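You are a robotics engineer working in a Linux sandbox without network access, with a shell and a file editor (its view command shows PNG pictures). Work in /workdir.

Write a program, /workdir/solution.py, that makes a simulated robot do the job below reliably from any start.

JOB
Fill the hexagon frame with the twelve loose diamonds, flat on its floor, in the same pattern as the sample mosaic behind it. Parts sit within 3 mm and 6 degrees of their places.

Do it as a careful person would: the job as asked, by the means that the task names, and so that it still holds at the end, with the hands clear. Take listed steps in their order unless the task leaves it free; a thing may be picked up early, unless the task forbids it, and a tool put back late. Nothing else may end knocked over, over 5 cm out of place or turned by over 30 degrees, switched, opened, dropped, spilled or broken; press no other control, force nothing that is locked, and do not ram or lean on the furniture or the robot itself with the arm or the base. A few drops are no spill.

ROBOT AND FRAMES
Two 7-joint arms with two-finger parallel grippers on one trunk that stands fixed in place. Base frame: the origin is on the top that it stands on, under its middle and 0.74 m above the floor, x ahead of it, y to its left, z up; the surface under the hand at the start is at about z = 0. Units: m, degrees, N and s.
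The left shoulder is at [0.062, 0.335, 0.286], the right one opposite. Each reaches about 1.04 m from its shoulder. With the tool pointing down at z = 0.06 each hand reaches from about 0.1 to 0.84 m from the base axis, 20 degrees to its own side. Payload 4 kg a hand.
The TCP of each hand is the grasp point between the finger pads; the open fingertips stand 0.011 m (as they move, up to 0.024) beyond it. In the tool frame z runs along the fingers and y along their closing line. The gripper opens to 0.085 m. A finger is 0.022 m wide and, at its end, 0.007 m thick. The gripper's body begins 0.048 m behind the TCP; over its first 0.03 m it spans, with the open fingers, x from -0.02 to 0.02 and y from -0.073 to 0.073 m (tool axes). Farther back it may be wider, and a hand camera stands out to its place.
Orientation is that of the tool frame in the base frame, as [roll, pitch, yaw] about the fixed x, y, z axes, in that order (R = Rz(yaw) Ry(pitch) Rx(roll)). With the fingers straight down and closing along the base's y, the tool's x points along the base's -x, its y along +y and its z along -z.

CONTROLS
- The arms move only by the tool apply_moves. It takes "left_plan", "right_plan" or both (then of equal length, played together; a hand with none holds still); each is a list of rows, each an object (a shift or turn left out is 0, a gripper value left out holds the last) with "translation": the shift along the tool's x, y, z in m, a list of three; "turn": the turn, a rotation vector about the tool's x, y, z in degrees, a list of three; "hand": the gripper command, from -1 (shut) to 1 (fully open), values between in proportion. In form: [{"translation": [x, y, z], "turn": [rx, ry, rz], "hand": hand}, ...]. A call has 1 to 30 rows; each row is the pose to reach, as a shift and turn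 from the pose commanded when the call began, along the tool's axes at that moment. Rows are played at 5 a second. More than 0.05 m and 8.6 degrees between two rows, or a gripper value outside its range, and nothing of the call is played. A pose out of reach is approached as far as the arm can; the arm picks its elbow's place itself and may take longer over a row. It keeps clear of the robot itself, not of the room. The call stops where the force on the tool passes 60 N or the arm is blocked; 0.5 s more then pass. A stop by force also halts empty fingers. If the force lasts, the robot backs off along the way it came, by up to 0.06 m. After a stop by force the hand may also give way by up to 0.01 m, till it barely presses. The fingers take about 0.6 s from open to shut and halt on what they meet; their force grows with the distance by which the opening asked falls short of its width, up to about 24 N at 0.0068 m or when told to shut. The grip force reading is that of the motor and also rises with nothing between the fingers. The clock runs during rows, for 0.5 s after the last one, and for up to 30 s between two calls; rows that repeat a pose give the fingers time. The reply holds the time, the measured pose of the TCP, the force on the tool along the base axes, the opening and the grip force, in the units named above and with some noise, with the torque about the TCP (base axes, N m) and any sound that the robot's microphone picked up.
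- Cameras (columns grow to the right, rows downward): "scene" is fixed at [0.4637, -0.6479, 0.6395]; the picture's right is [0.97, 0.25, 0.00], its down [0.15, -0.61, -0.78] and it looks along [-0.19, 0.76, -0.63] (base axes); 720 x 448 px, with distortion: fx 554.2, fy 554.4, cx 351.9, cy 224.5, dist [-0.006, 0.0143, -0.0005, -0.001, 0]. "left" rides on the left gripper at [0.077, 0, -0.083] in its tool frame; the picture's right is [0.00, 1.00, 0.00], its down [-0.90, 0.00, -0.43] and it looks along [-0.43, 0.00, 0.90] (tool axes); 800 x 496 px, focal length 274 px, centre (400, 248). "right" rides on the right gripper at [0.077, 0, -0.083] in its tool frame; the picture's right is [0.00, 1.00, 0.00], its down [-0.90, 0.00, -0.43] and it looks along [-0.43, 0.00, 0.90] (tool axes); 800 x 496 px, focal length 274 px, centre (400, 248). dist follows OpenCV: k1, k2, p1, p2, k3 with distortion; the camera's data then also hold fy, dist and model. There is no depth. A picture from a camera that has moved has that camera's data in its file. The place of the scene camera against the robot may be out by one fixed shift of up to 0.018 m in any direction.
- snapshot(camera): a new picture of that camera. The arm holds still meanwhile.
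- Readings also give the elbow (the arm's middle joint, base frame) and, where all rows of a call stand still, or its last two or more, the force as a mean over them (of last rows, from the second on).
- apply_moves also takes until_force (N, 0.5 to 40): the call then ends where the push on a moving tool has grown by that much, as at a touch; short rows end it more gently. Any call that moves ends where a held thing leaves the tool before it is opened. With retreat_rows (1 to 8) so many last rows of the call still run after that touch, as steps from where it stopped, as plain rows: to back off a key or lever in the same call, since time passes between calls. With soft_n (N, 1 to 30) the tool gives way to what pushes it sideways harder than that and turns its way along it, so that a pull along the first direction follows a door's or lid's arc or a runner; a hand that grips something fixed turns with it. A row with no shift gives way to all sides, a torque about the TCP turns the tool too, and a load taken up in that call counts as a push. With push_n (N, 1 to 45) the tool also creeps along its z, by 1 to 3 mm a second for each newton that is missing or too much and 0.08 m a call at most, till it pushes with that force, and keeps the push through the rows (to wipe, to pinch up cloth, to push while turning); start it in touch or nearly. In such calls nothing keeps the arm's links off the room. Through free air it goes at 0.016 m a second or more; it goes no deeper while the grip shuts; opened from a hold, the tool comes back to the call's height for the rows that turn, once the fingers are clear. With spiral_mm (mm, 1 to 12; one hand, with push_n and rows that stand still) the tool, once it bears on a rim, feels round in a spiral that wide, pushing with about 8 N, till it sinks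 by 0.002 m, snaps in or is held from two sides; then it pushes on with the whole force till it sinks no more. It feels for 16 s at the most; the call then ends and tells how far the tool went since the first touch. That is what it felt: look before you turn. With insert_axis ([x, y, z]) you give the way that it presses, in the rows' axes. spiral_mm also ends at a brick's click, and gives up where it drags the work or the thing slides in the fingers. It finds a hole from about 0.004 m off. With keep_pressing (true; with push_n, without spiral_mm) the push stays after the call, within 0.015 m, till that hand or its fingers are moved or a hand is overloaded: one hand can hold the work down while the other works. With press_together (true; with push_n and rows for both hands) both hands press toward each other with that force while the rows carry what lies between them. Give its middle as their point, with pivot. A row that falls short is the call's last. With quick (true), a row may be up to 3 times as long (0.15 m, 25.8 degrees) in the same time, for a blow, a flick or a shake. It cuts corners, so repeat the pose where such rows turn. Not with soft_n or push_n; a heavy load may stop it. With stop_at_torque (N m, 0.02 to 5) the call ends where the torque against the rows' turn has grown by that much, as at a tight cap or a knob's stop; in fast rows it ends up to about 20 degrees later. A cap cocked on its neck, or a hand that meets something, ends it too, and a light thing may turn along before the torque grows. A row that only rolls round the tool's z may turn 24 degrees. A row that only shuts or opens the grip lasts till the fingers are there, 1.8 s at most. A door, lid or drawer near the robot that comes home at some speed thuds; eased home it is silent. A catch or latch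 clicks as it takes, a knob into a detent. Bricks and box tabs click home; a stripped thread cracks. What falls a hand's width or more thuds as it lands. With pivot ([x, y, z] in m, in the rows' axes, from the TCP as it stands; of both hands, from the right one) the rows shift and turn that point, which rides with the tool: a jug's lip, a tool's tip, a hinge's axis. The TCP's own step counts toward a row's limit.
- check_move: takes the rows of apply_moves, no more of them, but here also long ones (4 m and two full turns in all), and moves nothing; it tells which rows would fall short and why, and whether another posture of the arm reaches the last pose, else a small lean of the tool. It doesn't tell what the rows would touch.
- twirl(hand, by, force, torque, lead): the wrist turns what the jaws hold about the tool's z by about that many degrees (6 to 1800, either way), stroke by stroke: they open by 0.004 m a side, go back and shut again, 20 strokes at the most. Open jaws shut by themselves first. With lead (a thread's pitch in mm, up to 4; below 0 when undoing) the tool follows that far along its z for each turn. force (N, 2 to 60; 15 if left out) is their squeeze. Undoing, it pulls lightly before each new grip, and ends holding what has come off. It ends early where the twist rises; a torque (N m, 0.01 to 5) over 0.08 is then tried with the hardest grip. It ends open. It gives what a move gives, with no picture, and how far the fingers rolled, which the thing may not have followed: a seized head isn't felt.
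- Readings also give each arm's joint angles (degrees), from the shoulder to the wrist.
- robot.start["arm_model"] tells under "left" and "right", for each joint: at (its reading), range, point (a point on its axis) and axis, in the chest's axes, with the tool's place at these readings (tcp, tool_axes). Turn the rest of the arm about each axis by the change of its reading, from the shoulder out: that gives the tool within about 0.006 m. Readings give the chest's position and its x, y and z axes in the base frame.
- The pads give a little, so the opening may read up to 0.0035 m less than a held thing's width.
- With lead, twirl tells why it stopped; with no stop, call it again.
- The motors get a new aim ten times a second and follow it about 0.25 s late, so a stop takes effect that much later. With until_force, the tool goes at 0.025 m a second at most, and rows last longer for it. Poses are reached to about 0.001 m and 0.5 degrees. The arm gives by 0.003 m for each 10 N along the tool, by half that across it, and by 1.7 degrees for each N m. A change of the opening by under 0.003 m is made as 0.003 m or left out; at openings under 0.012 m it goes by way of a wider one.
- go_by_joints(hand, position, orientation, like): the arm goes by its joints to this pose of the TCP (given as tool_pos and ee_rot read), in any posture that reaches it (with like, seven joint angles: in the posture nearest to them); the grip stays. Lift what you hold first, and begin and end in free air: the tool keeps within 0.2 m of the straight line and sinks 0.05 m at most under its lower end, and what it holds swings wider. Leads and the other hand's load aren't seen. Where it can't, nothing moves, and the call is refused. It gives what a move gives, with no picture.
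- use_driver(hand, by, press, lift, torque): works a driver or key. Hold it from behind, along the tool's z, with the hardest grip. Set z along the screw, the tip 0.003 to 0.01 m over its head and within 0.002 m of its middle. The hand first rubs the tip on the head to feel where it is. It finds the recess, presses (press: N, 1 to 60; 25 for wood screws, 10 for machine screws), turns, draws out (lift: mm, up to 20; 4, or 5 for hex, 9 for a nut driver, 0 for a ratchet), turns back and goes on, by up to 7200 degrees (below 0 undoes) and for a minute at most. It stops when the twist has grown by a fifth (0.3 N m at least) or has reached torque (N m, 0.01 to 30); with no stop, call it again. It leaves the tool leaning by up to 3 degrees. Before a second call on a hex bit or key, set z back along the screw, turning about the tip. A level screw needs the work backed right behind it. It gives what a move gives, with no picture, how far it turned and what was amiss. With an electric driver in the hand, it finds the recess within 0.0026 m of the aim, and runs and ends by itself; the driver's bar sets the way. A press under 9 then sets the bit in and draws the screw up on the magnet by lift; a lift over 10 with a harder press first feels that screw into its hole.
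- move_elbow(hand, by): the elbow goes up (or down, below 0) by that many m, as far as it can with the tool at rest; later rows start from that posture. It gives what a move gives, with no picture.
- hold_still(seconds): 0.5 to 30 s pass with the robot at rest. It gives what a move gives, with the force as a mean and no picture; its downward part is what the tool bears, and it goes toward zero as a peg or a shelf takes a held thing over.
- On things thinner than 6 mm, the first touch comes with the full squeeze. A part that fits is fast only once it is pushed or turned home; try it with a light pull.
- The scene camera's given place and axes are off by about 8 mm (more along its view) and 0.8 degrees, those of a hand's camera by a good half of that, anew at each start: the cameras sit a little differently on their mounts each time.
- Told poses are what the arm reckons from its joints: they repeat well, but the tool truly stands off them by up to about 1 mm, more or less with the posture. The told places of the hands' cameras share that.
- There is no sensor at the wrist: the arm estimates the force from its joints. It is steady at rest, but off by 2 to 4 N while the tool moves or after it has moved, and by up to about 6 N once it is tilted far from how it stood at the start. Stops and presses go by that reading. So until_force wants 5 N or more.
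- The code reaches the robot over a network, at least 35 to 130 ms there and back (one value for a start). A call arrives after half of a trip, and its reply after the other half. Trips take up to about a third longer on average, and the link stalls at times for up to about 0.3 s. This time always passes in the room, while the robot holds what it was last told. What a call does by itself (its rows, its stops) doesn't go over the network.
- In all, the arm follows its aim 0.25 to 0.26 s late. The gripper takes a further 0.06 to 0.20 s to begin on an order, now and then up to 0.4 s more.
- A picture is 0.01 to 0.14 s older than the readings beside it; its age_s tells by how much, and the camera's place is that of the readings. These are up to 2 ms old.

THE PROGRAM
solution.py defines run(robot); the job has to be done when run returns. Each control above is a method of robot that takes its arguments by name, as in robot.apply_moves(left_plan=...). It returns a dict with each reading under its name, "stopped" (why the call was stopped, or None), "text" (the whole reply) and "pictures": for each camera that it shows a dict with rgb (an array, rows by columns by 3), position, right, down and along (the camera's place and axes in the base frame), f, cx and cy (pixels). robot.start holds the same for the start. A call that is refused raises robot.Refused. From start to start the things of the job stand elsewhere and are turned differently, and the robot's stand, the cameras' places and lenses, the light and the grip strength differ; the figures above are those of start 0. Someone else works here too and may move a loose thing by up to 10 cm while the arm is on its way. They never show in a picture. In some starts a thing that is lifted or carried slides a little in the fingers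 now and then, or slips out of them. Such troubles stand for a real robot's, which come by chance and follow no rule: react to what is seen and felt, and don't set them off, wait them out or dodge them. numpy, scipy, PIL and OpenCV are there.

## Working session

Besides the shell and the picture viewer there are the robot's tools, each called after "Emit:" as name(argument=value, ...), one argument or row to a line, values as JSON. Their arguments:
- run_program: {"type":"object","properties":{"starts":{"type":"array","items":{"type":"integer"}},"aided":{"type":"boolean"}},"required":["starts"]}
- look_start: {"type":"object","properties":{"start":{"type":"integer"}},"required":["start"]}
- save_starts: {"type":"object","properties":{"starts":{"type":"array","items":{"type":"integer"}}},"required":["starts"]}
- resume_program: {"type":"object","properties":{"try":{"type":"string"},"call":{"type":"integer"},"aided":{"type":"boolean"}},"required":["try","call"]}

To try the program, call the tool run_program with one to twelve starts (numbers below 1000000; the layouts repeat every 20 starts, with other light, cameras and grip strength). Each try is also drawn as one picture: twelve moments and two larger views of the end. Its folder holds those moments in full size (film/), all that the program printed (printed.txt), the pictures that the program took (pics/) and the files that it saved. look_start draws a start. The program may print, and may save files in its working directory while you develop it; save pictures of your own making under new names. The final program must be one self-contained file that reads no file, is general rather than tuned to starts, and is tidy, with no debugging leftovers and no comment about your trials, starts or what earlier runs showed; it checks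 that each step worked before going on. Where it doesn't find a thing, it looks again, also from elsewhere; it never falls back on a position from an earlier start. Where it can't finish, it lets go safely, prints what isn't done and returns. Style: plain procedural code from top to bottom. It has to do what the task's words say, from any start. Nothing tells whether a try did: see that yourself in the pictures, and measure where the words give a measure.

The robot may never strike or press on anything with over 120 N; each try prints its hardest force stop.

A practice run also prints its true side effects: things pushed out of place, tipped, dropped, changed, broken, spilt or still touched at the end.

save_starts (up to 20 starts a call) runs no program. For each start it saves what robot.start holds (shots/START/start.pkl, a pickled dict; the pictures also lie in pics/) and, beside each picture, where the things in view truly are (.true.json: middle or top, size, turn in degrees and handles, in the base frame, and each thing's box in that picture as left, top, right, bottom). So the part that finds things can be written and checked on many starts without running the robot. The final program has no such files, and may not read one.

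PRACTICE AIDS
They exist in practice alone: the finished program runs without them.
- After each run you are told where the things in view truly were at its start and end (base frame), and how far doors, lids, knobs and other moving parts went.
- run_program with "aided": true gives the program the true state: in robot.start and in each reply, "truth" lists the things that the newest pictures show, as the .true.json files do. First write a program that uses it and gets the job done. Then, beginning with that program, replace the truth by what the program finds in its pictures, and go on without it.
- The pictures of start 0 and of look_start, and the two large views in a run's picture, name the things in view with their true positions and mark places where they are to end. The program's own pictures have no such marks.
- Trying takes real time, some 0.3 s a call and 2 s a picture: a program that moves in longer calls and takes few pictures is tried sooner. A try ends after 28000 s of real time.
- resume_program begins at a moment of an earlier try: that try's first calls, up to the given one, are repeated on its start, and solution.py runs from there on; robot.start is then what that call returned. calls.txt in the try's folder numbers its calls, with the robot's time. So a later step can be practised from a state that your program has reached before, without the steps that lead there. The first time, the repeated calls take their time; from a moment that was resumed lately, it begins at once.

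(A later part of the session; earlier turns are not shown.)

```bash
cd /workdir; cat src/a_head.py src/d_move.py
```

```text
"""Fill the hexagon frame with the twelve diamonds, in the pattern of the sample mosaic.

Poses are 4 x 4 matrices in the base frame (m, degrees). Things are found by matching their
known outlines to the edges in the hand cameras' pictures.
"""
from functools import lru_cache
from itertools import islice

import cv2
import numpy as np
from scipy.linalg import block_diag
from scipy.spatial import ConvexHull
from scipy.spatial.transform import Rotation

SIDE = {'right': -1, 'left': 1}
HEIGHT = {'beige': 0.016, 'gold': 0.025, 'black': 0.034}
WIDTH = 0.0289          # a diamond across its flats
BEVEL = 0.0013          # the chamfer round its top and its bottom
PITCH = 0.0297          # a diamond with its share of the play
FLOOR = 0.010           # the frame's floor over the table
RIM = 0.016             # the frame's upper edges over the table
INNER, OUTER = 0.060, 0.072     # the frame's walls from its middle
SLOPE, RAISED = 35, 0.0677      # how the sample's frame leans and how high it rests on its stand
BINS = 12               # edge directions told apart in a picture

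# What is known at the moment: the robot's last reply, its aims, the things found.
world = {}


# ---------------------------------------------------------------- poses and solids

def pose(shift=(0, 0, 0), turn=(0, 0, 0)):
    matrix = np.eye(4)
    matrix[:3, :3] = Rotation.from_rotvec(turn, degrees=True).as_matrix()
    matrix[:3, 3] = shift
    return matrix


def spin(yaw):
    return pose(turn=(0, 0, yaw))


def heading(matrix):
    return np.degrees(np.arctan2(matrix[1, 0], matrix[0, 0]))


def change(start, end):
    """Shift and turn, in the axes of start, that lead from start to end."""
    step = np.linalg.inv(start) @ end
    return step[:3, 3], Rotation.from_matrix(step[:3, :3]).as_rotvec(degrees=True)


def carried(matrix, points):
    return np.asarray(points) @ matrix[:3, :3].T + matrix[:3, 3]


def length(vectors):
    return np.linalg.norm(vectors, axis=-1)


def grid(*axes):
    return np.stack(np.meshgrid(*axes, indexing='ij'), -1).reshape(-1, len(axes))


def square(middle, reach, step):
    offsets = np.arange(-reach, reach + step / 2, step)
    return grid(offsets, offsets) + middle[:2]


def polygon(apothem, count=6):
    angles = (np.arange(count) + 0.5) * 2 * np.pi / count
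    return np.c_[np.cos(angles), np.sin(angles)] * apothem / np.cos(np.pi / count)


def ring(outline, z):
    return np.c_[outline, np.full(len(outline), z)]


def solid(corners):
    """A convex solid as its corners and the planes of its faces."""
    return {'corners': corners, 'planes': np.unique(ConvexHull(corners).equations.round(7), axis=0)}


def prism(outline, bottom, top):
    return solid(np.r_[ring(outline, bottom), ring(outline, top)])


def scatter(corner_sets):
    """Points on all lines between the corners of each set."""
    points = [a + (b - a) * share for corners in corner_sets for a, b in [corners[np.array(np.triu_indices(len(corners), 1))]]
              for share in np.linspace(0, 1, 7)]
    return np.unique(np.concatenate(points).round(4), axis=0)


def sides(outline):
    """Each side of an anticlockwise outline as its two ends and its outward normal."""
    points = ring(outline, 0)
    for a, b in zip(points, np.roll(points, -1, 0)):
        yield a, b, np.cross(b - a, (0, 0, 1)) / length(b - a)


def stretches(a, b, face, other, cuts, inset=(0, 0, 0)):
    """Short stretches of the edge from a to b, where two faces meet. If it is chamfered,
    inset leads across the chamfer to the first face."""
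    return [(a + (b - a) * s, a + (b - a) * t, face, other, inset) for s, t in cuts]


def diamond_shape(height):
    up = np.array([0, 0, 1.0])
    outline = np.array([(1, 0), (0, 3 ** -0.5), (-1, 0), (0, -3 ** -0.5)]) * WIDTH
    top, bottom = up * (height / 2 - BEVEL), -up * (height / 2 - BEVEL)
    thirds, halves = [(0.1, 0.37), (0.37, 0.63), (0.63, 0.9)], [(0.1, 0.5), (0.5, 0.9)]
    walls = list(sides(outline))
    edges, lines = [], []
    for k, (a, b, out) in enumerate(walls):
        edges += stretches(a + top, b + top, up, out, thirds, (up - out) * BEVEL)
        edges += stretches(a + bottom, b + bottom, -up, out, thirds, (-up - out) * BEVEL)
        edges += stretches(a + bottom, a + top, walls[k - 1][2], out, halves)
        lines += [(a + top, b + top, up, out), (a + bottom, b + bottom, -up, out),
                  (a + bottom, a + top, walls[k - 1][2], out)]
    body = prism(outline, -height / 2, height / 2)
    return {'solids': [body], 'edges': np.array(edges), 'lines': np.array(lines), 'points': scatter([body['corners']]),
            'faces': np.r_[ring(outline / 2, height / 2), ring(outline / 2, -height / 2),
                           [a + (b - a) * share for a, b, _ in walls for share in (0.3, 0.7)]]}


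def frame_shape():
    """The hexagon frame between the cleats of its round plate; the origin is on the table."""
    up = np.array([0, 0, 1.0])
    solids = [prism(polygon(0.094, 12), 0, 0.004), prism(polygon(OUTER - 0.001), 0, FLOOR)]
    edges, lines = [], []
    sixths = [(s, s + 0.15) for s in np.linspace(0.05, 0.8, 6)]
    for (a, b, out), (c, d, _) in zip(sides(polygon(OUTER)), sides(polygon(INNER))):
        solids.append(prism(np.array([a, b, d, c])[:, :2], 0.004, RIM))
        cleat = np.array([a + (b - a) * share + out * depth for share in (0.27, 0.73) for depth in (0.001, 0.013)])
        solids.append(prism(cleat[:, :2], 0.004, 0.011))
        edges += stretches(a + up * RIM, b + up * RIM, up, out, sixths, (up - out) * 0.001)
        edges += stretches(c + up * RIM, d + up * RIM, up, -out, sixths, (up + out) * 0.001)
        edges += stretches(a + up * 0.004, b + up * 0.004, -up, out, [(0.04, 0.2), (0.8, 0.96)])
        lines += [(a + up * RIM, b + up * RIM, up, out), (c + up * RIM, d + up * RIM, up, -out)]
    return {'solids': solids, 'edges': np.array(edges), 'lines': np.array(lines)}


def sample_shape():
    """The sample on its stand, in the axes of its leaning frame."""
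    foot = carried(np.linalg.inv(LEAN), grid([-0.082, 0.06], [-0.058, 0.058], [0, 0.024]))
    bulk = np.r_[foot, ring(polygon(OUTER), 0.004), ring(polygon(OUTER), RIM), ring(polygon(INNER), 0.044)]
    return {'solids': [], 'bulk': solid(bulk), 'lines': FRAME['lines'][::2],
            'edges': FRAME['edges'].reshape(6, -1, 5, 3)[:, :6].reshape(-1, 5, 3)}


def fingertip(gap):
    """How far the fingertips stand beyond the TCP at this opening."""
    return np.sqrt(0.057 ** 2 - (gap / 2 - 0.006) ** 2) - 0.033


@lru_cache(64)
def gripper_shape(gap):
    """Fingers, links and palm in the tool frame, and points all over them, the wrist and the camera."""
    tip, half = fingertip(gap), gap / 2
    solids = [solid(grid([-0.035, 0.035], [-0.04, 0.04], [-0.078, -0.06]))]
    for side in (-1, 1):
        for depth, profile in (
                (0.011, [(half, tip), (half + 0.007, tip), (half + 0.013, tip - 0.038), (half, tip - 0.038)]),
                (0.018, [(half, tip - 0.04), (half + 0.014, tip - 0.037), (half + 0.031, tip - 0.051),
                         (0.07, -0.068), (0.066, -0.08), (0.006, -0.08)])):
            solids.append(solid(np.array([(x, y * side, z) for x in (-depth, depth) for y, z in profile])))
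    blocks = [grid([0.06, 0.098], [-0.02, 0.02], [-0.12, -0.068]), grid([-0.065, 0.045], [-0.042, 0.042], [-0.2, -0.07])]
    return {'solids': solids, 'points': scatter([part['corners'] for part in solids] + blocks)}


def thing(shape, where, **more):
    return dict(shape, pose=where, **more)


DIAMOND = {colour: diamond_shape(height) for colour, height in HEIGHT.items()}
FRAME = frame_shape()
LEAN = pose((0, 0, RAISED), (0, -SLOPE, 0))
SAMPLE = sample_shape()


def first_hit(things, origins, ends, margin=0.0):
    """How far along each ray (0 at its origin, 1 at its end) it first meets a thing."""
    nearest = np.full(len(ends), np.inf)
    for item in things:
        back = np.linalg.inv(item['pose'])
        start, end = carried(back, origins), carried(back, ends)
        for part in item['solids']:
            normals, offsets = part['planes'][:, :3], part['planes'][:, 3]
            rate = (end - start) @ normals.T + 1e-12
            cross = (margin - offsets - start @ normals.T) / rate
            enter = np.where(rate < 0, cross, 0).max(1)
            leave = np.where(rate > 0, cross, np.inf).min(1)
            nearest = np.minimum(nearest, np.where(enter < leave, enter, np.inf))
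    return nearest


def clearance(things, points):
    """The least distance of the points from the things and the table; below 0 inside."""
    least = points[:, 2].min()
    for item in things:
        local = carried(np.linalg.inv(item['pose']), points)
        local = local[length(local) < 0.03 + max(length(part['corners']).max() for part in item['solids'])]
        for part in item['solids'] if len(local) else ():
            least = min(least, (local @ part['planes'][:, :3].T + part['planes'][:, 3]).max(1).min())
    return least


# ---------------------------------------------------------------- moving the arms

SHOULDER = {hand: np.array([0.062, 0.335 * side]) for hand, side in SIDE.items()}
OPEN = 0.085
TOUCH = 7               # N that end a move at a touch


def measured(hand):
    turn = Rotation.from_euler('xyz', world['reply'][hand + '_ee_rot'], degrees=True)
    return world['bias'][hand] @ pose(world['reply'][hand + '_tool_pos'], turn.as_rotvec(degrees=True))


def opening(hand):
    return world['reply'][hand + '_finger_gap']


def pointing_down(place, yaw, lean=0):
    """At yaw 0 the camera is on the robot's side of the hand; a lean tips its view that way."""
    return pose(place, (0, 0, yaw)) @ pose(turn=(0, 180 + lean, 0))


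def raised(tool, rise):
    return pose((0, 0, rise)) @ tool


def backed(tool, way):
    return tool @ pose((0, 0, -way))


def arm_terms(hand, tool):
    """A tool pose as the arm has it: reach and bearing from the shoulder, height, the wrist's
    roll from its one stop (0) to its other (360), and the two parts of the tool's lean."""
    x, y = tool[:2, 3] - SHOULDER[hand]
    bearing = np.degrees(np.arctan2(y, x))
    turn = Rotation.from_matrix(tool[:3, :3] @ np.diag([-1, 1, -1]))
    yaw = 2 * np.degrees(np.arctan2(*turn.as_quat()[2:]))
    lean = (turn * Rotation.from_euler('z', -yaw, degrees=True)).as_rotvec(degrees=True)
    return np.array([np.hypot(x, y), bearing, tool[2, 3], SIDE[hand] * (yaw - bearing) % 360, *lean[:2]])


def from_terms(hand, terms):
    reach, bearing, height, roll, lean_x, lean_y = terms
    place = carried(pose((*SHOULDER[hand], height), (0, 0, bearing)), (reach, 0, 0))
    return pose(place, (lean_x, lean_y, 0)) @ pointing_down((0, 0, 0), bearing + SIDE[hand] * roll)


def route(hand, stops, step=0.04, turn=7.5):
    """Poses from the hand's aim through the stops, in arcs round its shoulder."""
    poses = [world['aim'][hand]]
    for stop in stops:
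        start, end = arm_terms(hand, poses[-1]), arm_terms(hand, stop)
        span = end - start
        way = length([span[0], np.radians(span[1]) * max(start[0], end[0]), span[2]])
        angle = abs(span[1] + SIDE[hand] * span[3]) + length(span[4:])
        count = int(max(way / step, angle / turn)) + 1
        poses += [from_terms(hand, start + span * k / count) for k in range(1, count + 1)]
    return poses[1:]


def as_rows(hand, poses, gap=None):
    rows, last = [], np.zeros(3)
    for goal in poses:
        shift, turn = change(world['aim'][hand], goal)
        if length(turn) > 1:
            turn = min(turn, turn * (1 - 360 / length(turn)), key=lambda way: length(way - last))
        last = turn
        rows.append({'translation': shift.tolist(), 'turn': turn.tolist()})
        if gap is not None:
            rows[-1]['hand'] = 2 * gap / OPEN - 1
    return rows


def play(hand, poses, gap=None, **options):
    """Moves through the poses. False if the hand was stopped or fell short."""
    for first in range(0, len(poses), 22):
        part = poses[first:first + 22]
        world['reply'] = world['robot'].apply_moves(**{hand + '_plan': as_rows(hand, part, gap)}, **options)
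        shift, turn = change(part[-1], measured(hand))
        short = bool(world['reply']['stopped']) or length(shift) > 0.003 or length(turn) > 1.5
        share = 1 if short else 0.4
        world['aim'][hand] = part[-1] @ pose(shift * share, turn * share)
        if short:
            return False
    return True


def go(hand, *stops, step=0.04, gap=None, **options):
    poses = route(hand, stops, step)
    return play(hand, poses + poses[-1:], gap, **options)


def set_gap(hand, gap):
    return play(hand, [world['aim'][hand]] * 3, gap)


def reachable(hand, stops):
    poses = route(hand, stops, 0.25, 80)
    try:
        return 'fall short' not in world['robot'].check_move(**{hand + '_plan': as_rows(hand, poses)})['text']
    except world['robot'].Refused:
        return False


def look(hand):
    picture = world['robot'].snapshot(camera=hand)['pictures'][hand]
    return make_view(picture, hand, measured(hand), opening(hand))


def obstacles(*apart):
    """All known things but these."""
    return [item for item in world['fixtures'] + world['pieces'] if not any(item is other for other in apart)]


def over_the_top(hand, goal, points, others):
    """Stops on a way to the goal that keeps the points (tool frame) above the things between."""
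    start = world['aim'][hand]
    for level in np.arange(max(start[2, 3], goal[2, 3]), 0.3, 0.02):
        stops = [raised(end, level - end[2, 3]) for end in (start, goal)]
        swept = np.concatenate([carried(tool, points) for tool in route(hand, stops, 0.025, 15)])
        if clearance(others, swept[swept[:, 2] < max(0.16, swept[:, 2].min() + 0.01)]) > 0.006:
            break
    return stops + [goal]


def travel(hand, goal, gap=None, load=None):
    """Moves to the goal over whatever is in the way; load is the held piece in the tool frame."""
    points = gripper_shape(max(opening(hand), gap or 0))['points']
    if load is not None:
        points = np.r_[points, carried(load['pose'], load['points'])]
    stops = over_the_top(hand, goal, points, obstacles())
    return go(hand, *distinct(world['aim'][hand], stops), step=0.04 if load is None else 0.025, gap=gap)


def distinct(start, stops):
    """The stops without those that are no step from the one before."""
    before = [start] + stops
    return [stop for k, stop in enumerate(stops) if k == len(stops) - 1 or abs(stop - before[k]).max() > 1e-3]


def rest_pose(hand, bearing):
    """High up, with the arm turned outward by that bearing."""
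    return from_terms(hand, (0.36 if bearing < 60 else 0.45, bearing * SIDE[hand], 0.34, 120, 0, 0))


def straighten(hand, bearing):
    """Brings the arm into its plain posture, elbow up, at a rest pose."""
    goal = rest_pose(hand, bearing)
    world['reply'] = world['robot'].go_by_joints(
        hand=hand, position=goal[:3, 3].tolist(), like=[-bearing, 15, 0, 88, 0, 77, 60],
        orientation=Rotation.from_matrix(goal[:3, :3]).as_euler('xyz', degrees=True).tolist())
    world['aim'][hand] = measured(hand)


def lift_elbow(hand):
    if abs(world['reply'][hand + '_joint angles'][2]) > 30:
        world['reply'] = world['robot'].move_elbow(hand=hand, by=0.3)


def park(hand):
    """Swings the arm out to its side, where it leaves the table to the other."""
    aim = world['aim'][hand]
    go(hand, raised(aim, max(0.16 - aim[2, 3], 0)), rest_pose(hand, -10), rest_pose(hand, 55), rest_pose(hand, 80))
    straighten(hand, 80)
    world['hand'] = None


def bring_in(hand):
    if world['hand'] is not None:
        park(world['hand'])
    world['hand'] = hand
    go(hand, rest_pose(hand, 55), rest_pose(hand, -10), from_terms(hand, (0.42, -30 * SIDE[hand], 0.22, 120, 0, 0)), gap=OPEN)
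```

```bash
cd /workdir; cat src/e_stock.py src/g_main.py
```

```text
# ---------------------------------------------------------------- keeping track of the diamonds

SURE = 0.45             # the confidence at which a diamond counts as seen
SYMMETRIES = [np.eye(4), spin(180), FLIP, spin(180) @ FLIP]
TILTED = [spin(yaw) @ pose(turn=np.array([np.cos(way), np.sin(way), 0]) * tilt) @ lie
          for lie, yaws in ((np.eye(4), range(0, 180, 15)), (LYING[0], range(0, 360, 15)))
          for yaw in yaws for tilt, count in ((14, 6), (28, 12), (42, 16)) for way in np.arange(count) * 2 * np.pi / count]


def frame_middle():
    return world['frame']['pose'][:3, 3]


def sits_at(piece, slot):
    errors = [change(slot['pose'] @ symmetry, piece['pose']) for symmetry in SYMMETRIES]
    return piece['colour'] == slot['colour'] and any(length(shift) < 0.0025 and length(turn) < 5 for shift, turn in errors)


def seated(piece):
    return any(sits_at(piece, slot) for slot in world['slots'])


def open_slots():
    """The lowest diamonds come first: the fingers need room beside each that they set in."""
    slots = [slot for slot in world['slots'] if not any(sits_at(piece, slot) for piece in world['pieces'])]
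    return sorted(slots, key=lambda slot: HEIGHT[slot['colour']])


def over_frame(piece):
    return length(piece['pose'][:2, 3] - frame_middle()[:2]) < OUTER + 0.025


def standing(piece):
    return abs(piece['pose'][2, 2]) > 0.9995 and abs(piece['pose'][2, 3] - HEIGHT[piece['colour']] / 2) < 0.001


def missing_colours():
    count = lambda items, colour: sum(item['colour'] == colour for item in items)
    return [colour for colour in HEIGHT if count(world['pieces'], colour) < count(world['slots'], colour)]


def forget(piece):
    world['pieces'] = [other for other in world['pieces'] if other is not piece]


def admit(trials, least):
    """Takes the surest trials for the diamonds that are missing."""
    for piece in sorted(trials, key=lambda trial: -trial['share']):
        if (piece['share'] > least and piece['colour'] in missing_colours()
                and clearance([world['frame'], *world['pieces']], carried(piece['pose'], piece['points'])) > -0.003):
            world['pieces'].append(piece)


def shows(views, piece):
    """Whether enough of the piece is in plain view to judge it."""
    marks = [measure_edges(view, piece, obstacles(), 0.001) for view in views]
    return sum((found['scale'] > 0.9e3).sum() for found in marks if found is not None) >= 9


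def register(view, hiding=()):
    """Corrects the view's pose by the frame, if that shows in it."""
    fit([view], [world['frame']], [(view, view['told'], leeway((0.0007, 0.0007, 0.0004), 0.12))],
        (0.002, 0.001, 0.001), [*world['pieces'], *hiding])


def look_down(hand, place, height, roll=None):
    """A view with the camera nearly over the place, or None if the arm can't get there."""
    terms = arm_terms(hand, pointing_down((*place[:2], height), 0))
    terms[3] = np.clip(arm_terms(hand, world['aim'][hand])[3], 50, 310) if roll is None else roll
    goal = from_terms(hand, terms) @ pose((-0.045, 0, 0))
    if not reachable(hand, [goal]) or not travel(hand, goal, OPEN):
        return None
    return look(hand)


def look_round(hand, place):
    """Views of a place from several sides."""
    rolls = sorted((60, 135, 210, 285), reverse=bool(arm_terms(hand, world['aim'][hand])[3] > 170))
    views = []
    for roll in rolls:
        for inward in (0, 0.06, 0.12):
            way = frame_middle()[:2] - place[:2]
            middle = place[:2] + way * min(inward / (length(way) + 1e-6), 1)
            goal = from_terms(hand, [*arm_terms(hand, pointing_down((*middle, 0.13), 0))[:3], roll, 0, 0])
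            goal = raised(goal, 0.06 * (clearance(obstacles(), carried(goal, gripper_shape(OPEN)['points'])) < 0.02))
            if reachable(hand, [goal]) and travel(hand, goal, OPEN):
                views.append(look(hand))
                register(views[-1])
                break
    return views


def take_stock(hand, place):
    """Looks round a place, checks the diamonds that were there and seeks those that are missing."""
    views = look_round(hand, place)
    if not views:
        return
    doubted = [piece for piece in world['pieces'] if length(piece['pose'][:2, 3] - place[:2]) < 0.15
               and shows(views, piece) and track(views, piece, obstacles(piece)) < SURE + 0.1]
    for piece in doubted:
        forget(piece)
    trials = []
    for turns in ([], UPRIGHT + LYING, TILTED):
        if missing_colours() and len(turns):
            trials += fallen_diamonds(views, missing_colours(), place, turns, [world['frame'], *world['pieces']], obstacles())
        trials += recall(views, doubted)
        admit(trials, SURE + 0.15)
    admit(trials, SURE)
    admit(recall(views, doubted), SURE - 0.1)


def recall(views, pieces):
    """Trials for missing diamonds where these were, and in the open slots."""
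    trials = [thing(DIAMOND[old['colour']], old['pose'], colour=old['colour'])
              for old in pieces + open_slots() if old['colour'] in missing_colours()]
    for trial in trials:
        trial['share'] = track(views, trial, obstacles())
    return trials


def survey(hand, shift=0.0):
    """Views of the whole table top."""
    views = []
    for x, y, lean in ((0.42, 0.2, 0), (0.42, -0.02, 0), (0.42, -0.24, 0), (0.29, -0.2, 20), (0.29, -0.02, 20), (0.33, 0.16, 25)):
        goal = pointing_down((x + shift, y * SIDE[hand], 0.23 - shift), 35 * SIDE[hand] * (y > 0.1), lean)
        if reachable(hand, [goal]) and go(hand, goal, gap=OPEN):
            views.append(look(hand))
    return views


def seek_diamonds(views):
    spots = grid(np.arange(0.0, 0.66, 0.004), np.arange(-0.45, 0.5, 0.004))
    admit(standing_diamonds(views, missing_colours(), spots, obstacles()), SURE - 0.05)


def seek_missing(hand):
    """Searches the whole table for the diamonds that are missing, from afar and then from near."""
    for shift in (0.02, 0.05):
        if missing_colours():
            seek_diamonds(survey(hand, shift))
    for offset in ((0, 0), (0, 0.22), (-0.13, 0.1), (-0.13, -0.1), (0, -0.22), (0.13, -0.14), (0.13, 0.14)):
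        if missing_colours():
            take_stock(hand, frame_middle() + (*offset, 0))


def calibrate(hand, views=()):
    """Finds the camera's true place on the hand, and how this arm reckons the frame's place."""
    for turn in (0, 20):
        views = list(views)
        for roll, height in ((150, 0.17), (60, 0.17), (60, 0.085), (150, 0.085), (240, 0.085), (240, 0.17)):
            terms = arm_terms(hand, pointing_down((*frame_middle()[:2], height), 0))
            if go(hand, from_terms(hand, [*terms[:3], roll + turn, 0, 0]), gap=OPEN):
                views.append(look(hand))
        frame = fit_mount(views, world['frame'], world['pieces']) if views else None
        if frame is not None:
            if not world['calibrated']:
                world['frame']['pose'] = frame['pose']
            world['bias'][hand] = world['frame']['pose'] @ np.linalg.inv(frame['pose'])
            world['aim'][hand] = world['bias'][hand] @ world['aim'][hand]
            world['calibrated'].append(hand)
            return views
    return None


def use(hand):
    """Makes this the working hand."""
    if world['hand'] != hand:
        bring_in(hand)
    return hand in world['calibrated'] or calibrate(hand) is not None


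def study_sample(hand, views):
    """Finds the sample, looks at it from the front and notes the slots that its pattern gives."""
    x, y = frame_middle()[:2]
    model = find_sample(views, grid(np.arange(x + 0.08, x + 0.42, 0.005), np.arange(y - 0.35, y + 0.35, 0.005)),
                        range(-60, 61, 4))
    for back, height in ((0.05, 0.2), (0.07, 0.22), (0.09, 0.19)) if model else ():
        place, yaw = model['pose'][:3, 3], heading(model['pose'])
        goal = pointing_down((*place[:2], height), yaw) @ pose((back, 0, 0))
        if not 20 < arm_terms(hand, goal)[3] < 340:
            goal = from_terms(hand, [*arm_terms(hand, goal)[:3], 25, 0, 0])
        if not go(hand, raised(world['aim'][hand], max(height - world['aim'][hand][2, 3], 0)), goal):
            continue
        view = look(hand)
        model = find_sample([view], square(place, 0.03, 0.003), yaw + np.arange(-12, 13, 3)) or model
        pattern = read_pattern(view, model)
        if pattern:
            world['fixtures'].append({'solids': [model['bulk']], 'pose': model['pose']})
            world['slots'] = [{'colour': colour, 'pose': world['frame']['pose'] @ where} for colour, where in pattern]
            return True
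    return False


# ---------------------------------------------------------------- the job

def shift_one(pieces, slot=None, upright=True):
    """Moves the handiest of the pieces to the slot, or without a slot to a free place on the table.
    None if none can be moved, else whether it is now in the slot."""
    choices = [(strain(hand, piece['pose']) + (hand != world['hand']), hand, piece) for hand in SIDE for piece in pieces]
    for _, hand, piece in sorted(choices, key=lambda choice: choice[0]):
        if hand != world['hand'] and not plans(hand, piece, slot, upright) or not use(hand):
            continue
        for plan in plans(hand, piece, slot, upright):
            if feasible(hand, piece, plan):
                return move_piece(hand, piece, plan, slot)
    return None


def neighbours(item):
    """The diamonds next to a piece or a slot, the highest first."""
    away = lambda piece: length((piece['pose'] - item['pose'])[:2, 3])
    return sorted((piece for piece in world['pieces'] if piece is not item and away(piece) < 0.06),
                  key=lambda piece: away(piece) - 5 * piece['pose'][2, 3])


def useful_moves():
    """The moves that would help now, the best first: pieces to choose from, their slot, and
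    whether the piece is to end upright."""
    loose = [piece for piece in world['pieces'] if not seated(piece)]
    astray = sorted((piece for piece in loose if over_frame(piece)), key=lambda piece: -piece['pose'][2, 3])
    for piece in astray + [other for piece in astray for other in neighbours(piece)]:
        yield from (([piece], None, True), ([piece], None, False))
    for slot in [] if astray else open_slots():
        fitting = [piece for piece in loose if piece['colour'] == slot['colour']]
        if any(headroom(slot['pose'] @ grasp, WIDTH, obstacles()) is not None for grasp, _, _ in grasps(slot, True)):
            yield [piece for piece in fitting if standing(piece)], slot, True
            yield from ((fitting, None, True), (fitting, None, False))
            yield [other for piece in fitting for other in neighbours(piece)], None, True
        elif fitting:
            yield from (([other], None, True) for other in neighbours(slot))


def next_step():
    """Does what is due next. None if nothing can be done, else whether it added to the mosaic."""
    lift_elbow(world['hand'])
    for move in useful_moves():
        result = shift_one(*move)
        if result is not None:
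            return result
    return None


def prepare():
    """Brings the arms into order and finds the frame, the pattern and the diamonds.
    Gives what could not be done, if anything."""
    for hand in ('left', 'right'):
        aim = world['aim'][hand]
        go(hand, raised(aim, max(0.33 - aim[2, 3], 0)), gap=OPEN)
        straighten(hand, 0 if hand == 'left' else -25)
        if hand == 'left':
            park(hand)
    hand = world['hand'] = 'right'
    views = []
    for shift in (0, 0.03, -0.03):
        views += survey(hand, shift)
        if 'frame' not in world:
            frame = find_frame(views)
            if frame is None:
                continue
            world['frame'] = frame
            world['fixtures'].append(frame)
        if hand not in world['calibrated']:
            views = calibrate(hand, views) or views
        if hand in world['calibrated'] and study_sample(hand, views):
            seek_diamonds(views)
            return None
    return 'the sample could not be read' if world['calibrated'] else 'the frame could not be made out'


def fill_frame():
    """Works till the mosaic is whole and a look from all round confirms it, or nothing more helps."""
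    setbacks, searches, confirmed = 0, 0, False
    while setbacks < 30:
        if missing_colours() and searches < 3 and not any(over_frame(p) and not seated(p) for p in world['pieces']):
            seek_missing(world['hand'])
            searches += bool(missing_colours())
        result = next_step()
        if result is None:
            if confirmed:
                break
            take_stock(world['hand'], frame_middle())
        confirmed = result is None
        setbacks += not result


def run(robot):
    world.clear()
    world.update(robot=robot, reply=robot.start, hand=None, mount={}, calibrated=[], fixtures=[], pieces=[], slots=[],
                 bias={hand: np.eye(4) for hand in SIDE})
    world['aim'] = {hand: measured(hand) for hand in SIDE}
    trouble = prepare()
    if trouble is None:
        fill_frame()
        if open_slots():
            trouble = 'these diamonds are not in place: ' + ', '.join(slot['colour'] for slot in open_slots())
    aim = world['aim'][world['hand']]
    go(world['hand'], raised(aim, max(0.22 - aim[2, 3], 0)), gap=OPEN)
    print('The mosaic is complete.' if trouble is None else f'Not done: {trouble}.')
```

```bash
cd /workdir; cat src/f_handle.py
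```

```text
# ---------------------------------------------------------------- handling a diamond

BITES = (0.011, 0.0065)     # how far the fingertips reach down a diamond, at best and at least
CARRY = 0.052               # the height of its underside on the way
LET_GO = 0.006              # how much the fingers open to let go


def tilt_of(where):
    """How far a diamond in this pose is from upright."""
    return np.degrees(np.arccos(min(abs(where[2, 2]), 1)))


def grasps(piece, plain):
    """The ways to grip a piece by two opposite faces: the tool's pose in the piece's frame, the
    width gripped and how much hold it lacks. A plain grasp takes two walls, straight from the top."""
    height = HEIGHT[piece['colour']]
    pairs = [(spin(yaw), WIDTH) for yaw in (-30, 30, 150, 210)]
    if not plain:
        pairs += [(pose(turn=(roll, 0, 0)), height) for roll in (90, -90)]
    for closing, width in pairs:
        for slant in range(0, 360, 180 if plain else 15):
            axes = closing @ pose(turn=(0, slant, 0))
            cos, sin = abs(spin(slant)[:2, 0])
            surface = 0.5 / max(cos / height, sin * 3 ** 0.5 / WIDTH) if width == WIDTH else WIDTH / 2
            if (piece['pose'] @ axes)[2, 2] < -0.45:
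                for bite, aside in grid(BITES, [0] if plain else [0, 0.006, -0.006]):
                    yield axes @ pose((aside, 0, bite - surface - fingertip(width))), width, BITES[0] - bite + abs(aside) / 2


def room(tool, gap, others):
    """How far the gripper keeps from the other things at this pose and just before it."""
    points = gripper_shape(gap)['points']
    return clearance(others, np.concatenate([carried(backed(tool, way), points) for way in (0, 0.015, 0.04)]))


def widest_opening(tool, width, others):
    for spare, least in ((0.018, 0.002), (0.012, 0.0012), (0.007, 0.0008)):
        if room(tool, width + spare, others) > least:
            return width + spare
    return None


def headroom(tool, width, others):
    """How far above this pose the gripper has to let go to keep clear; None if that is too far."""
    return next((rise for rise in (0, 0.001, 0.002, 0.003, 0.004)
                 if room(raised(tool, rise), width + LET_GO, others) > 0.0008), None)


def free_spots(piece):
    """Some bare places on the table near the frame, the nearest to the piece first."""
    spots = square(frame_middle(), 0.24, 0.02)
    away = length(spots - frame_middle()[:2])
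    spots = spots[(away > 0.14) & (away < 0.24) & (spots[:, 0] > 0.2) & (length(spots - piece['pose'][:2, 3]) > 0.04)]
    others, found = obstacles(piece), []
    for spot in sorted(spots, key=lambda spot: length(spot - piece['pose'][:2, 3])):
        if (all(length(spot - other) > 0.05 for other in found) and first_hit(others, ring([spot], 0.3), ring([spot], 0))[0] > 1
                and clearance(others, ring(polygon(0.045, 12) + spot, 0.011)) > 0.01):
            found.append(spot)
    return found[:8]


def table_poses(piece, grasp, spots):
    """Poses in which the gripped piece rests on the table, as nearly upright as the grasp allows."""
    lies = [pointing_down((0, 0, 0), 0, lean) @ np.linalg.inv(grasp) for lean in (0, 15, -15, 30, -30, 45, -45)]
    lies = [raised(lie, 0.0003 - carried(lie, piece['points'])[:, 2].min()) for lie in lies]
    for lie in sorted(lies, key=lambda lie: round(tilt_of(lie)) + 100 * lie[2, 3])[:3]:
        lie[:2, 3] = 0
        yield from (pose((*spot, 0), (0, 0, yaw)) @ lie for spot in spots for yaw in range(0, 360, 30))


def strain(hand, where):
    """How ill a place lies for this hand: too near, too far or across the robot's front."""
    reach, bearing = arm_terms(hand, where)[:2]
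    return 30 * max(0.28 - reach, 0) + 12 * max(reach - 0.62, 0) + max(-SIDE[hand] * bearing - 68, 0) / 12


def effort(hand, start, end):
    """What speaks against a move: a long way or roll, a wrist near its stop, a lean, above all
    to or from the shoulder, a camera far out over the table."""
    before, after = arm_terms(hand, start), arm_terms(hand, end)
    outward = spin(after[1])[:3, 0] @ end[:3, 2]
    camera_out = length(carried(end, (0.08, 0, -0.08))[:2] - frame_middle()[:2])
    return (abs(after[3] - before[3]) / 200 + max(abs(after[3] - 165) - 110, 0) / 15 + length(after[4:]) / 20
            + 3 * abs(outward) + 3 * length((end - start)[:2, 3]) + 20 * max(camera_out - 0.33, 0) + strain(hand, end))


def destinations(hand, piece, grasp, width, poses):
    """Those of the poses for the piece that leave the gripper room, with their costs; the easiest first."""
    poses = [(effort(hand, piece['pose'] @ grasp, where @ grasp) + min(tilt_of(where), 45) / 8, where)
             for where in poses if (where @ grasp)[2, 2] < -0.45]
    others = obstacles(piece)
    for cost, where in sorted(poses, key=lambda entry: entry[0]):
        rise = headroom(where @ grasp, width, others)
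        if rise is not None:
            yield cost + 100 * rise, where


def plans(hand, piece, slot, upright):
    """The ways in which this hand might move the piece to the slot, or without one to the table,
    where it is to end upright or just anyhow; the easiest first."""
    grips = []
    for grasp, width, lack in grasps(piece, slot is not None):
        tool = piece['pose'] @ grasp
        wide = widest_opening(tool, width, obstacles(piece)) if tilt_of(grasp) < 65 or not upright else None
        if wide:
            cost = effort(hand, world['aim'][hand], tool) + 100 * (width + 0.018 - wide) + 150 * lack
            grips.append({'cost': cost, 'grasp': grasp, 'width': width, 'wide': wide})
    spots = free_spots(piece) if slot is None else []
    found = []
    for grip in sorted(grips, key=lambda grip: grip['cost'] + upright * tilt_of(grip['grasp']) / 15)[:12]:
        poses = [slot['pose'] @ symmetry for symmetry in SYMMETRIES] if slot else table_poses(piece, grip['grasp'], spots)
        poses = [where for where in poses if tilt_of(where) < 35 or not upright]
        for cost, where in islice(destinations(hand, piece, grip['grasp'], grip['width'], poses), 3):
            found.append(dict(grip, cost=grip['cost'] + cost, where=where))
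    return sorted(found, key=lambda plan: plan['cost'])


def feasible(hand, piece, plan):
    start, end = piece['pose'] @ plan['grasp'], plan['where'] @ plan['grasp']
    return reachable(hand, [backed(start, 0.06), start, raised(start, CARRY), raised(end, CARRY), end, backed(end, 0.04)])


def holding(hand, width):
    return abs(opening(hand) - width) < 0.002


def withdraw(hand, gap=None):
    """Opens to the gap, if one is given, and backs the fingers out."""
    if gap is not None:
        set_gap(hand, gap)
    go(hand, backed(world['aim'][hand], 0.03), step=0.01)


def pick(hand, piece, plan):
    """Grips the piece. Gives it as a thing in the tool frame, or None if that did not work."""
    grasp, others = plan['grasp'], obstacles(piece)
    if not travel(hand, backed(piece['pose'] @ grasp, 0.06), plan['wide']):
        return None
    for _ in range(4):
        view = look(hand)
        if track([view], piece, others) < SURE:
            break
        goal = piece['pose'] @ grasp
        shift, turn = change(view['pose'], goal)
        if (abs(shift) < (0.0025, 0.0015, 0.001)).all() and length(turn) < 4:
            set_gap(hand, 0)
            if holding(hand, plan['width']):
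                inside = np.linalg.inv(grasp)
                inside[[0, 2], 3] = (np.linalg.inv(measured(hand)) @ piece['pose'])[[0, 2], 3]
                return thing(piece, inside)
            set_gap(hand, plan['wide'])
            break
        if not go(hand, backed(goal, 0.02)) or not go(hand, goal, step=0.004, until_force=TOUCH):
            break
    withdraw(hand)
    return None


def check_load(view, load):
    """Updates where the held piece sits in the fingers. False if it is not to be seen there."""
    view = dict(view, gripper={'solids': []})
    view.pop('distances', None)
    axes, before = view['pose'][:3, :3], view['pose'] @ load['pose']
    stiff, free = thing(load, before), thing(load, before)
    own = load['pose'][:3, :3].T
    fit([view], [stiff], [(stiff, before, leeway((0.001, 0.0003, 0.0002), (0.1, 0.2, 0.2), own))], (0.0015, 0.001))
    steps = np.arange(-0.012, 0.0121, 0.001)
    nudge([view], free, grid(steps, [0], steps) @ axes.T, grid([0], range(-30, 31, 3), [0]) @ axes.T, 0.002)
    fit([view], [free], [(free, free['pose'], leeway((0.003, 0.0005, 0.003), (0.3, 5, 0.5), own))], (0.0015, 0.001, 0.001))
    shift, turn = change(stiff['pose'], free['pose'])
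    slid = (length(shift) > 0.0025 or length(turn) > 2) and support([view], free) > support([view], stiff) + 0.03
    held = free if slid else stiff
    load['pose'] = np.linalg.inv(view['pose']) @ held['pose']
    return support([view], held) > SURE


def insert(hand, load, plan):
    """Lowers the held piece into its slot as far as the fingers can go. False if that did not work."""
    where, width = plan['where'], plan['width']
    tops = [carried(piece['pose'], piece['points'])[:, 2].max() for piece in world['pieces']
            if length((piece['pose'] - where)[:2, 3]) < 0.045]
    for aside in ((0, 0), (0, 0), (0.001, 0), (-0.001, 0), (0, 0.001), (0, -0.001)):
        if not travel(hand, raised(where @ np.linalg.inv(load['pose']), CARRY - FLOOR), load=load):
            return False
        view = look(hand)
        if not holding(hand, width) or not check_load(view, load):
            return False
        register(view, [thing(load, view['pose'] @ load['pose'])])
        goal = where @ pose((*aside, 0)) @ np.linalg.inv(load['pose'])
        rise = headroom(goal, width, obstacles())
        if rise is None or goal[2, 2] > -0.98:
            return False
        goal = view['told'] @ np.linalg.inv(view['pose']) @ goal
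        if go(hand, raised(goal, max([RIM, *tops]) + 0.004 - FLOOR), step=0.015):
            go(hand, raised(goal, rise), step=0.002, until_force=TOUCH)
        if not holding(hand, width):
            return False
        if measured(hand)[2, 3] - goal[2, 3] < min(rise + 0.003, 0.005):
            return True
    return False


def press_home(hand, piece, tool):
    """Presses on the piece's top with shut fingers. Gives how much higher than expected it is felt."""
    tool = tool.copy()
    tool[:3, 3] = piece['pose'][:3, 3] + (0, 0, HEIGHT[piece['colour']] / 2 + fingertip(0))
    go(hand, raised(tool, 0.02), raised(tool, 0.008), step=0.008, gap=0)
    go(hand, raised(tool, -0.003), step=0.002, until_force=TOUCH)
    excess = measured(hand)[2, 3] - tool[2, 3]
    go(hand, raised(tool, 0.03))
    return excess


def set_down(hand, load, plan, places):
    """Lowers the held piece to the table at the first of the places that the hand can reach,
    or else right where it is."""
    for where in places:
        goal = where @ np.linalg.inv(load['pose'])
        if reachable(hand, [raised(goal, CARRY), goal]) and travel(hand, raised(goal, CARRY), load=load):
            check_load(look(hand), load)
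            goal = where @ np.linalg.inv(load['pose'])
            goal = raised(goal, headroom(goal, plan['width'], obstacles()) or 0)
            if holding(hand, plan['width']) and go(hand, raised(goal, 0.012), step=0.015):
                go(hand, goal, step=0.002, until_force=TOUCH)
                return
        if not holding(hand, plan['width']):
            return
    go(hand, raised(world['aim'][hand], -world['aim'][hand][2, 3]), step=0.004, until_force=TOUCH)


def move_piece(hand, piece, plan, slot):
    """Takes the piece to the slot, or to the table without one. Then looks at what came of it."""
    load = pick(hand, piece, plan)
    if load is None:
        take_stock(hand, piece['pose'][:3, 3])
        return False
    forget(piece)
    inserted = slot is not None and insert(hand, load, plan)
    if not inserted and holding(hand, plan['width']):
        here = thing(load, measured(hand) @ load['pose'])
        poses = table_poses(here, plan['grasp'], free_spots(here))
        places = [where for _, where in islice(destinations(hand, here, plan['grasp'], plan['width'], poses), 12)]
        set_down(hand, load, plan, places if slot else [plan['where'], *places])
    place = (measured(hand) @ load['pose'])[:3, 3]
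    withdraw(hand, plan['width'] + LET_GO)
    if inserted:
        piece['pose'] = plan['where']
        excess = press_home(hand, piece, plan['where'] @ plan['grasp'])
        if abs(excess) < 0.0015:
            world['pieces'].append(piece)
            if frame_in_order(hand):
                return True
    take_stock(hand, place)
    return False


def frame_in_order(hand):
    """Looks whether the diamonds in the frame sit in their slots."""
    view = look_down(hand, frame_middle(), 0.11)
    if view is None:
        return False
    register(view)
    trials = [(piece, thing(piece, piece['pose'])) for piece in world['pieces'] if seated(piece) and shows([view], piece)]
    return all([track([view], trial, obstacles(piece)) > SURE and seated(trial) for piece, trial in trials])
```

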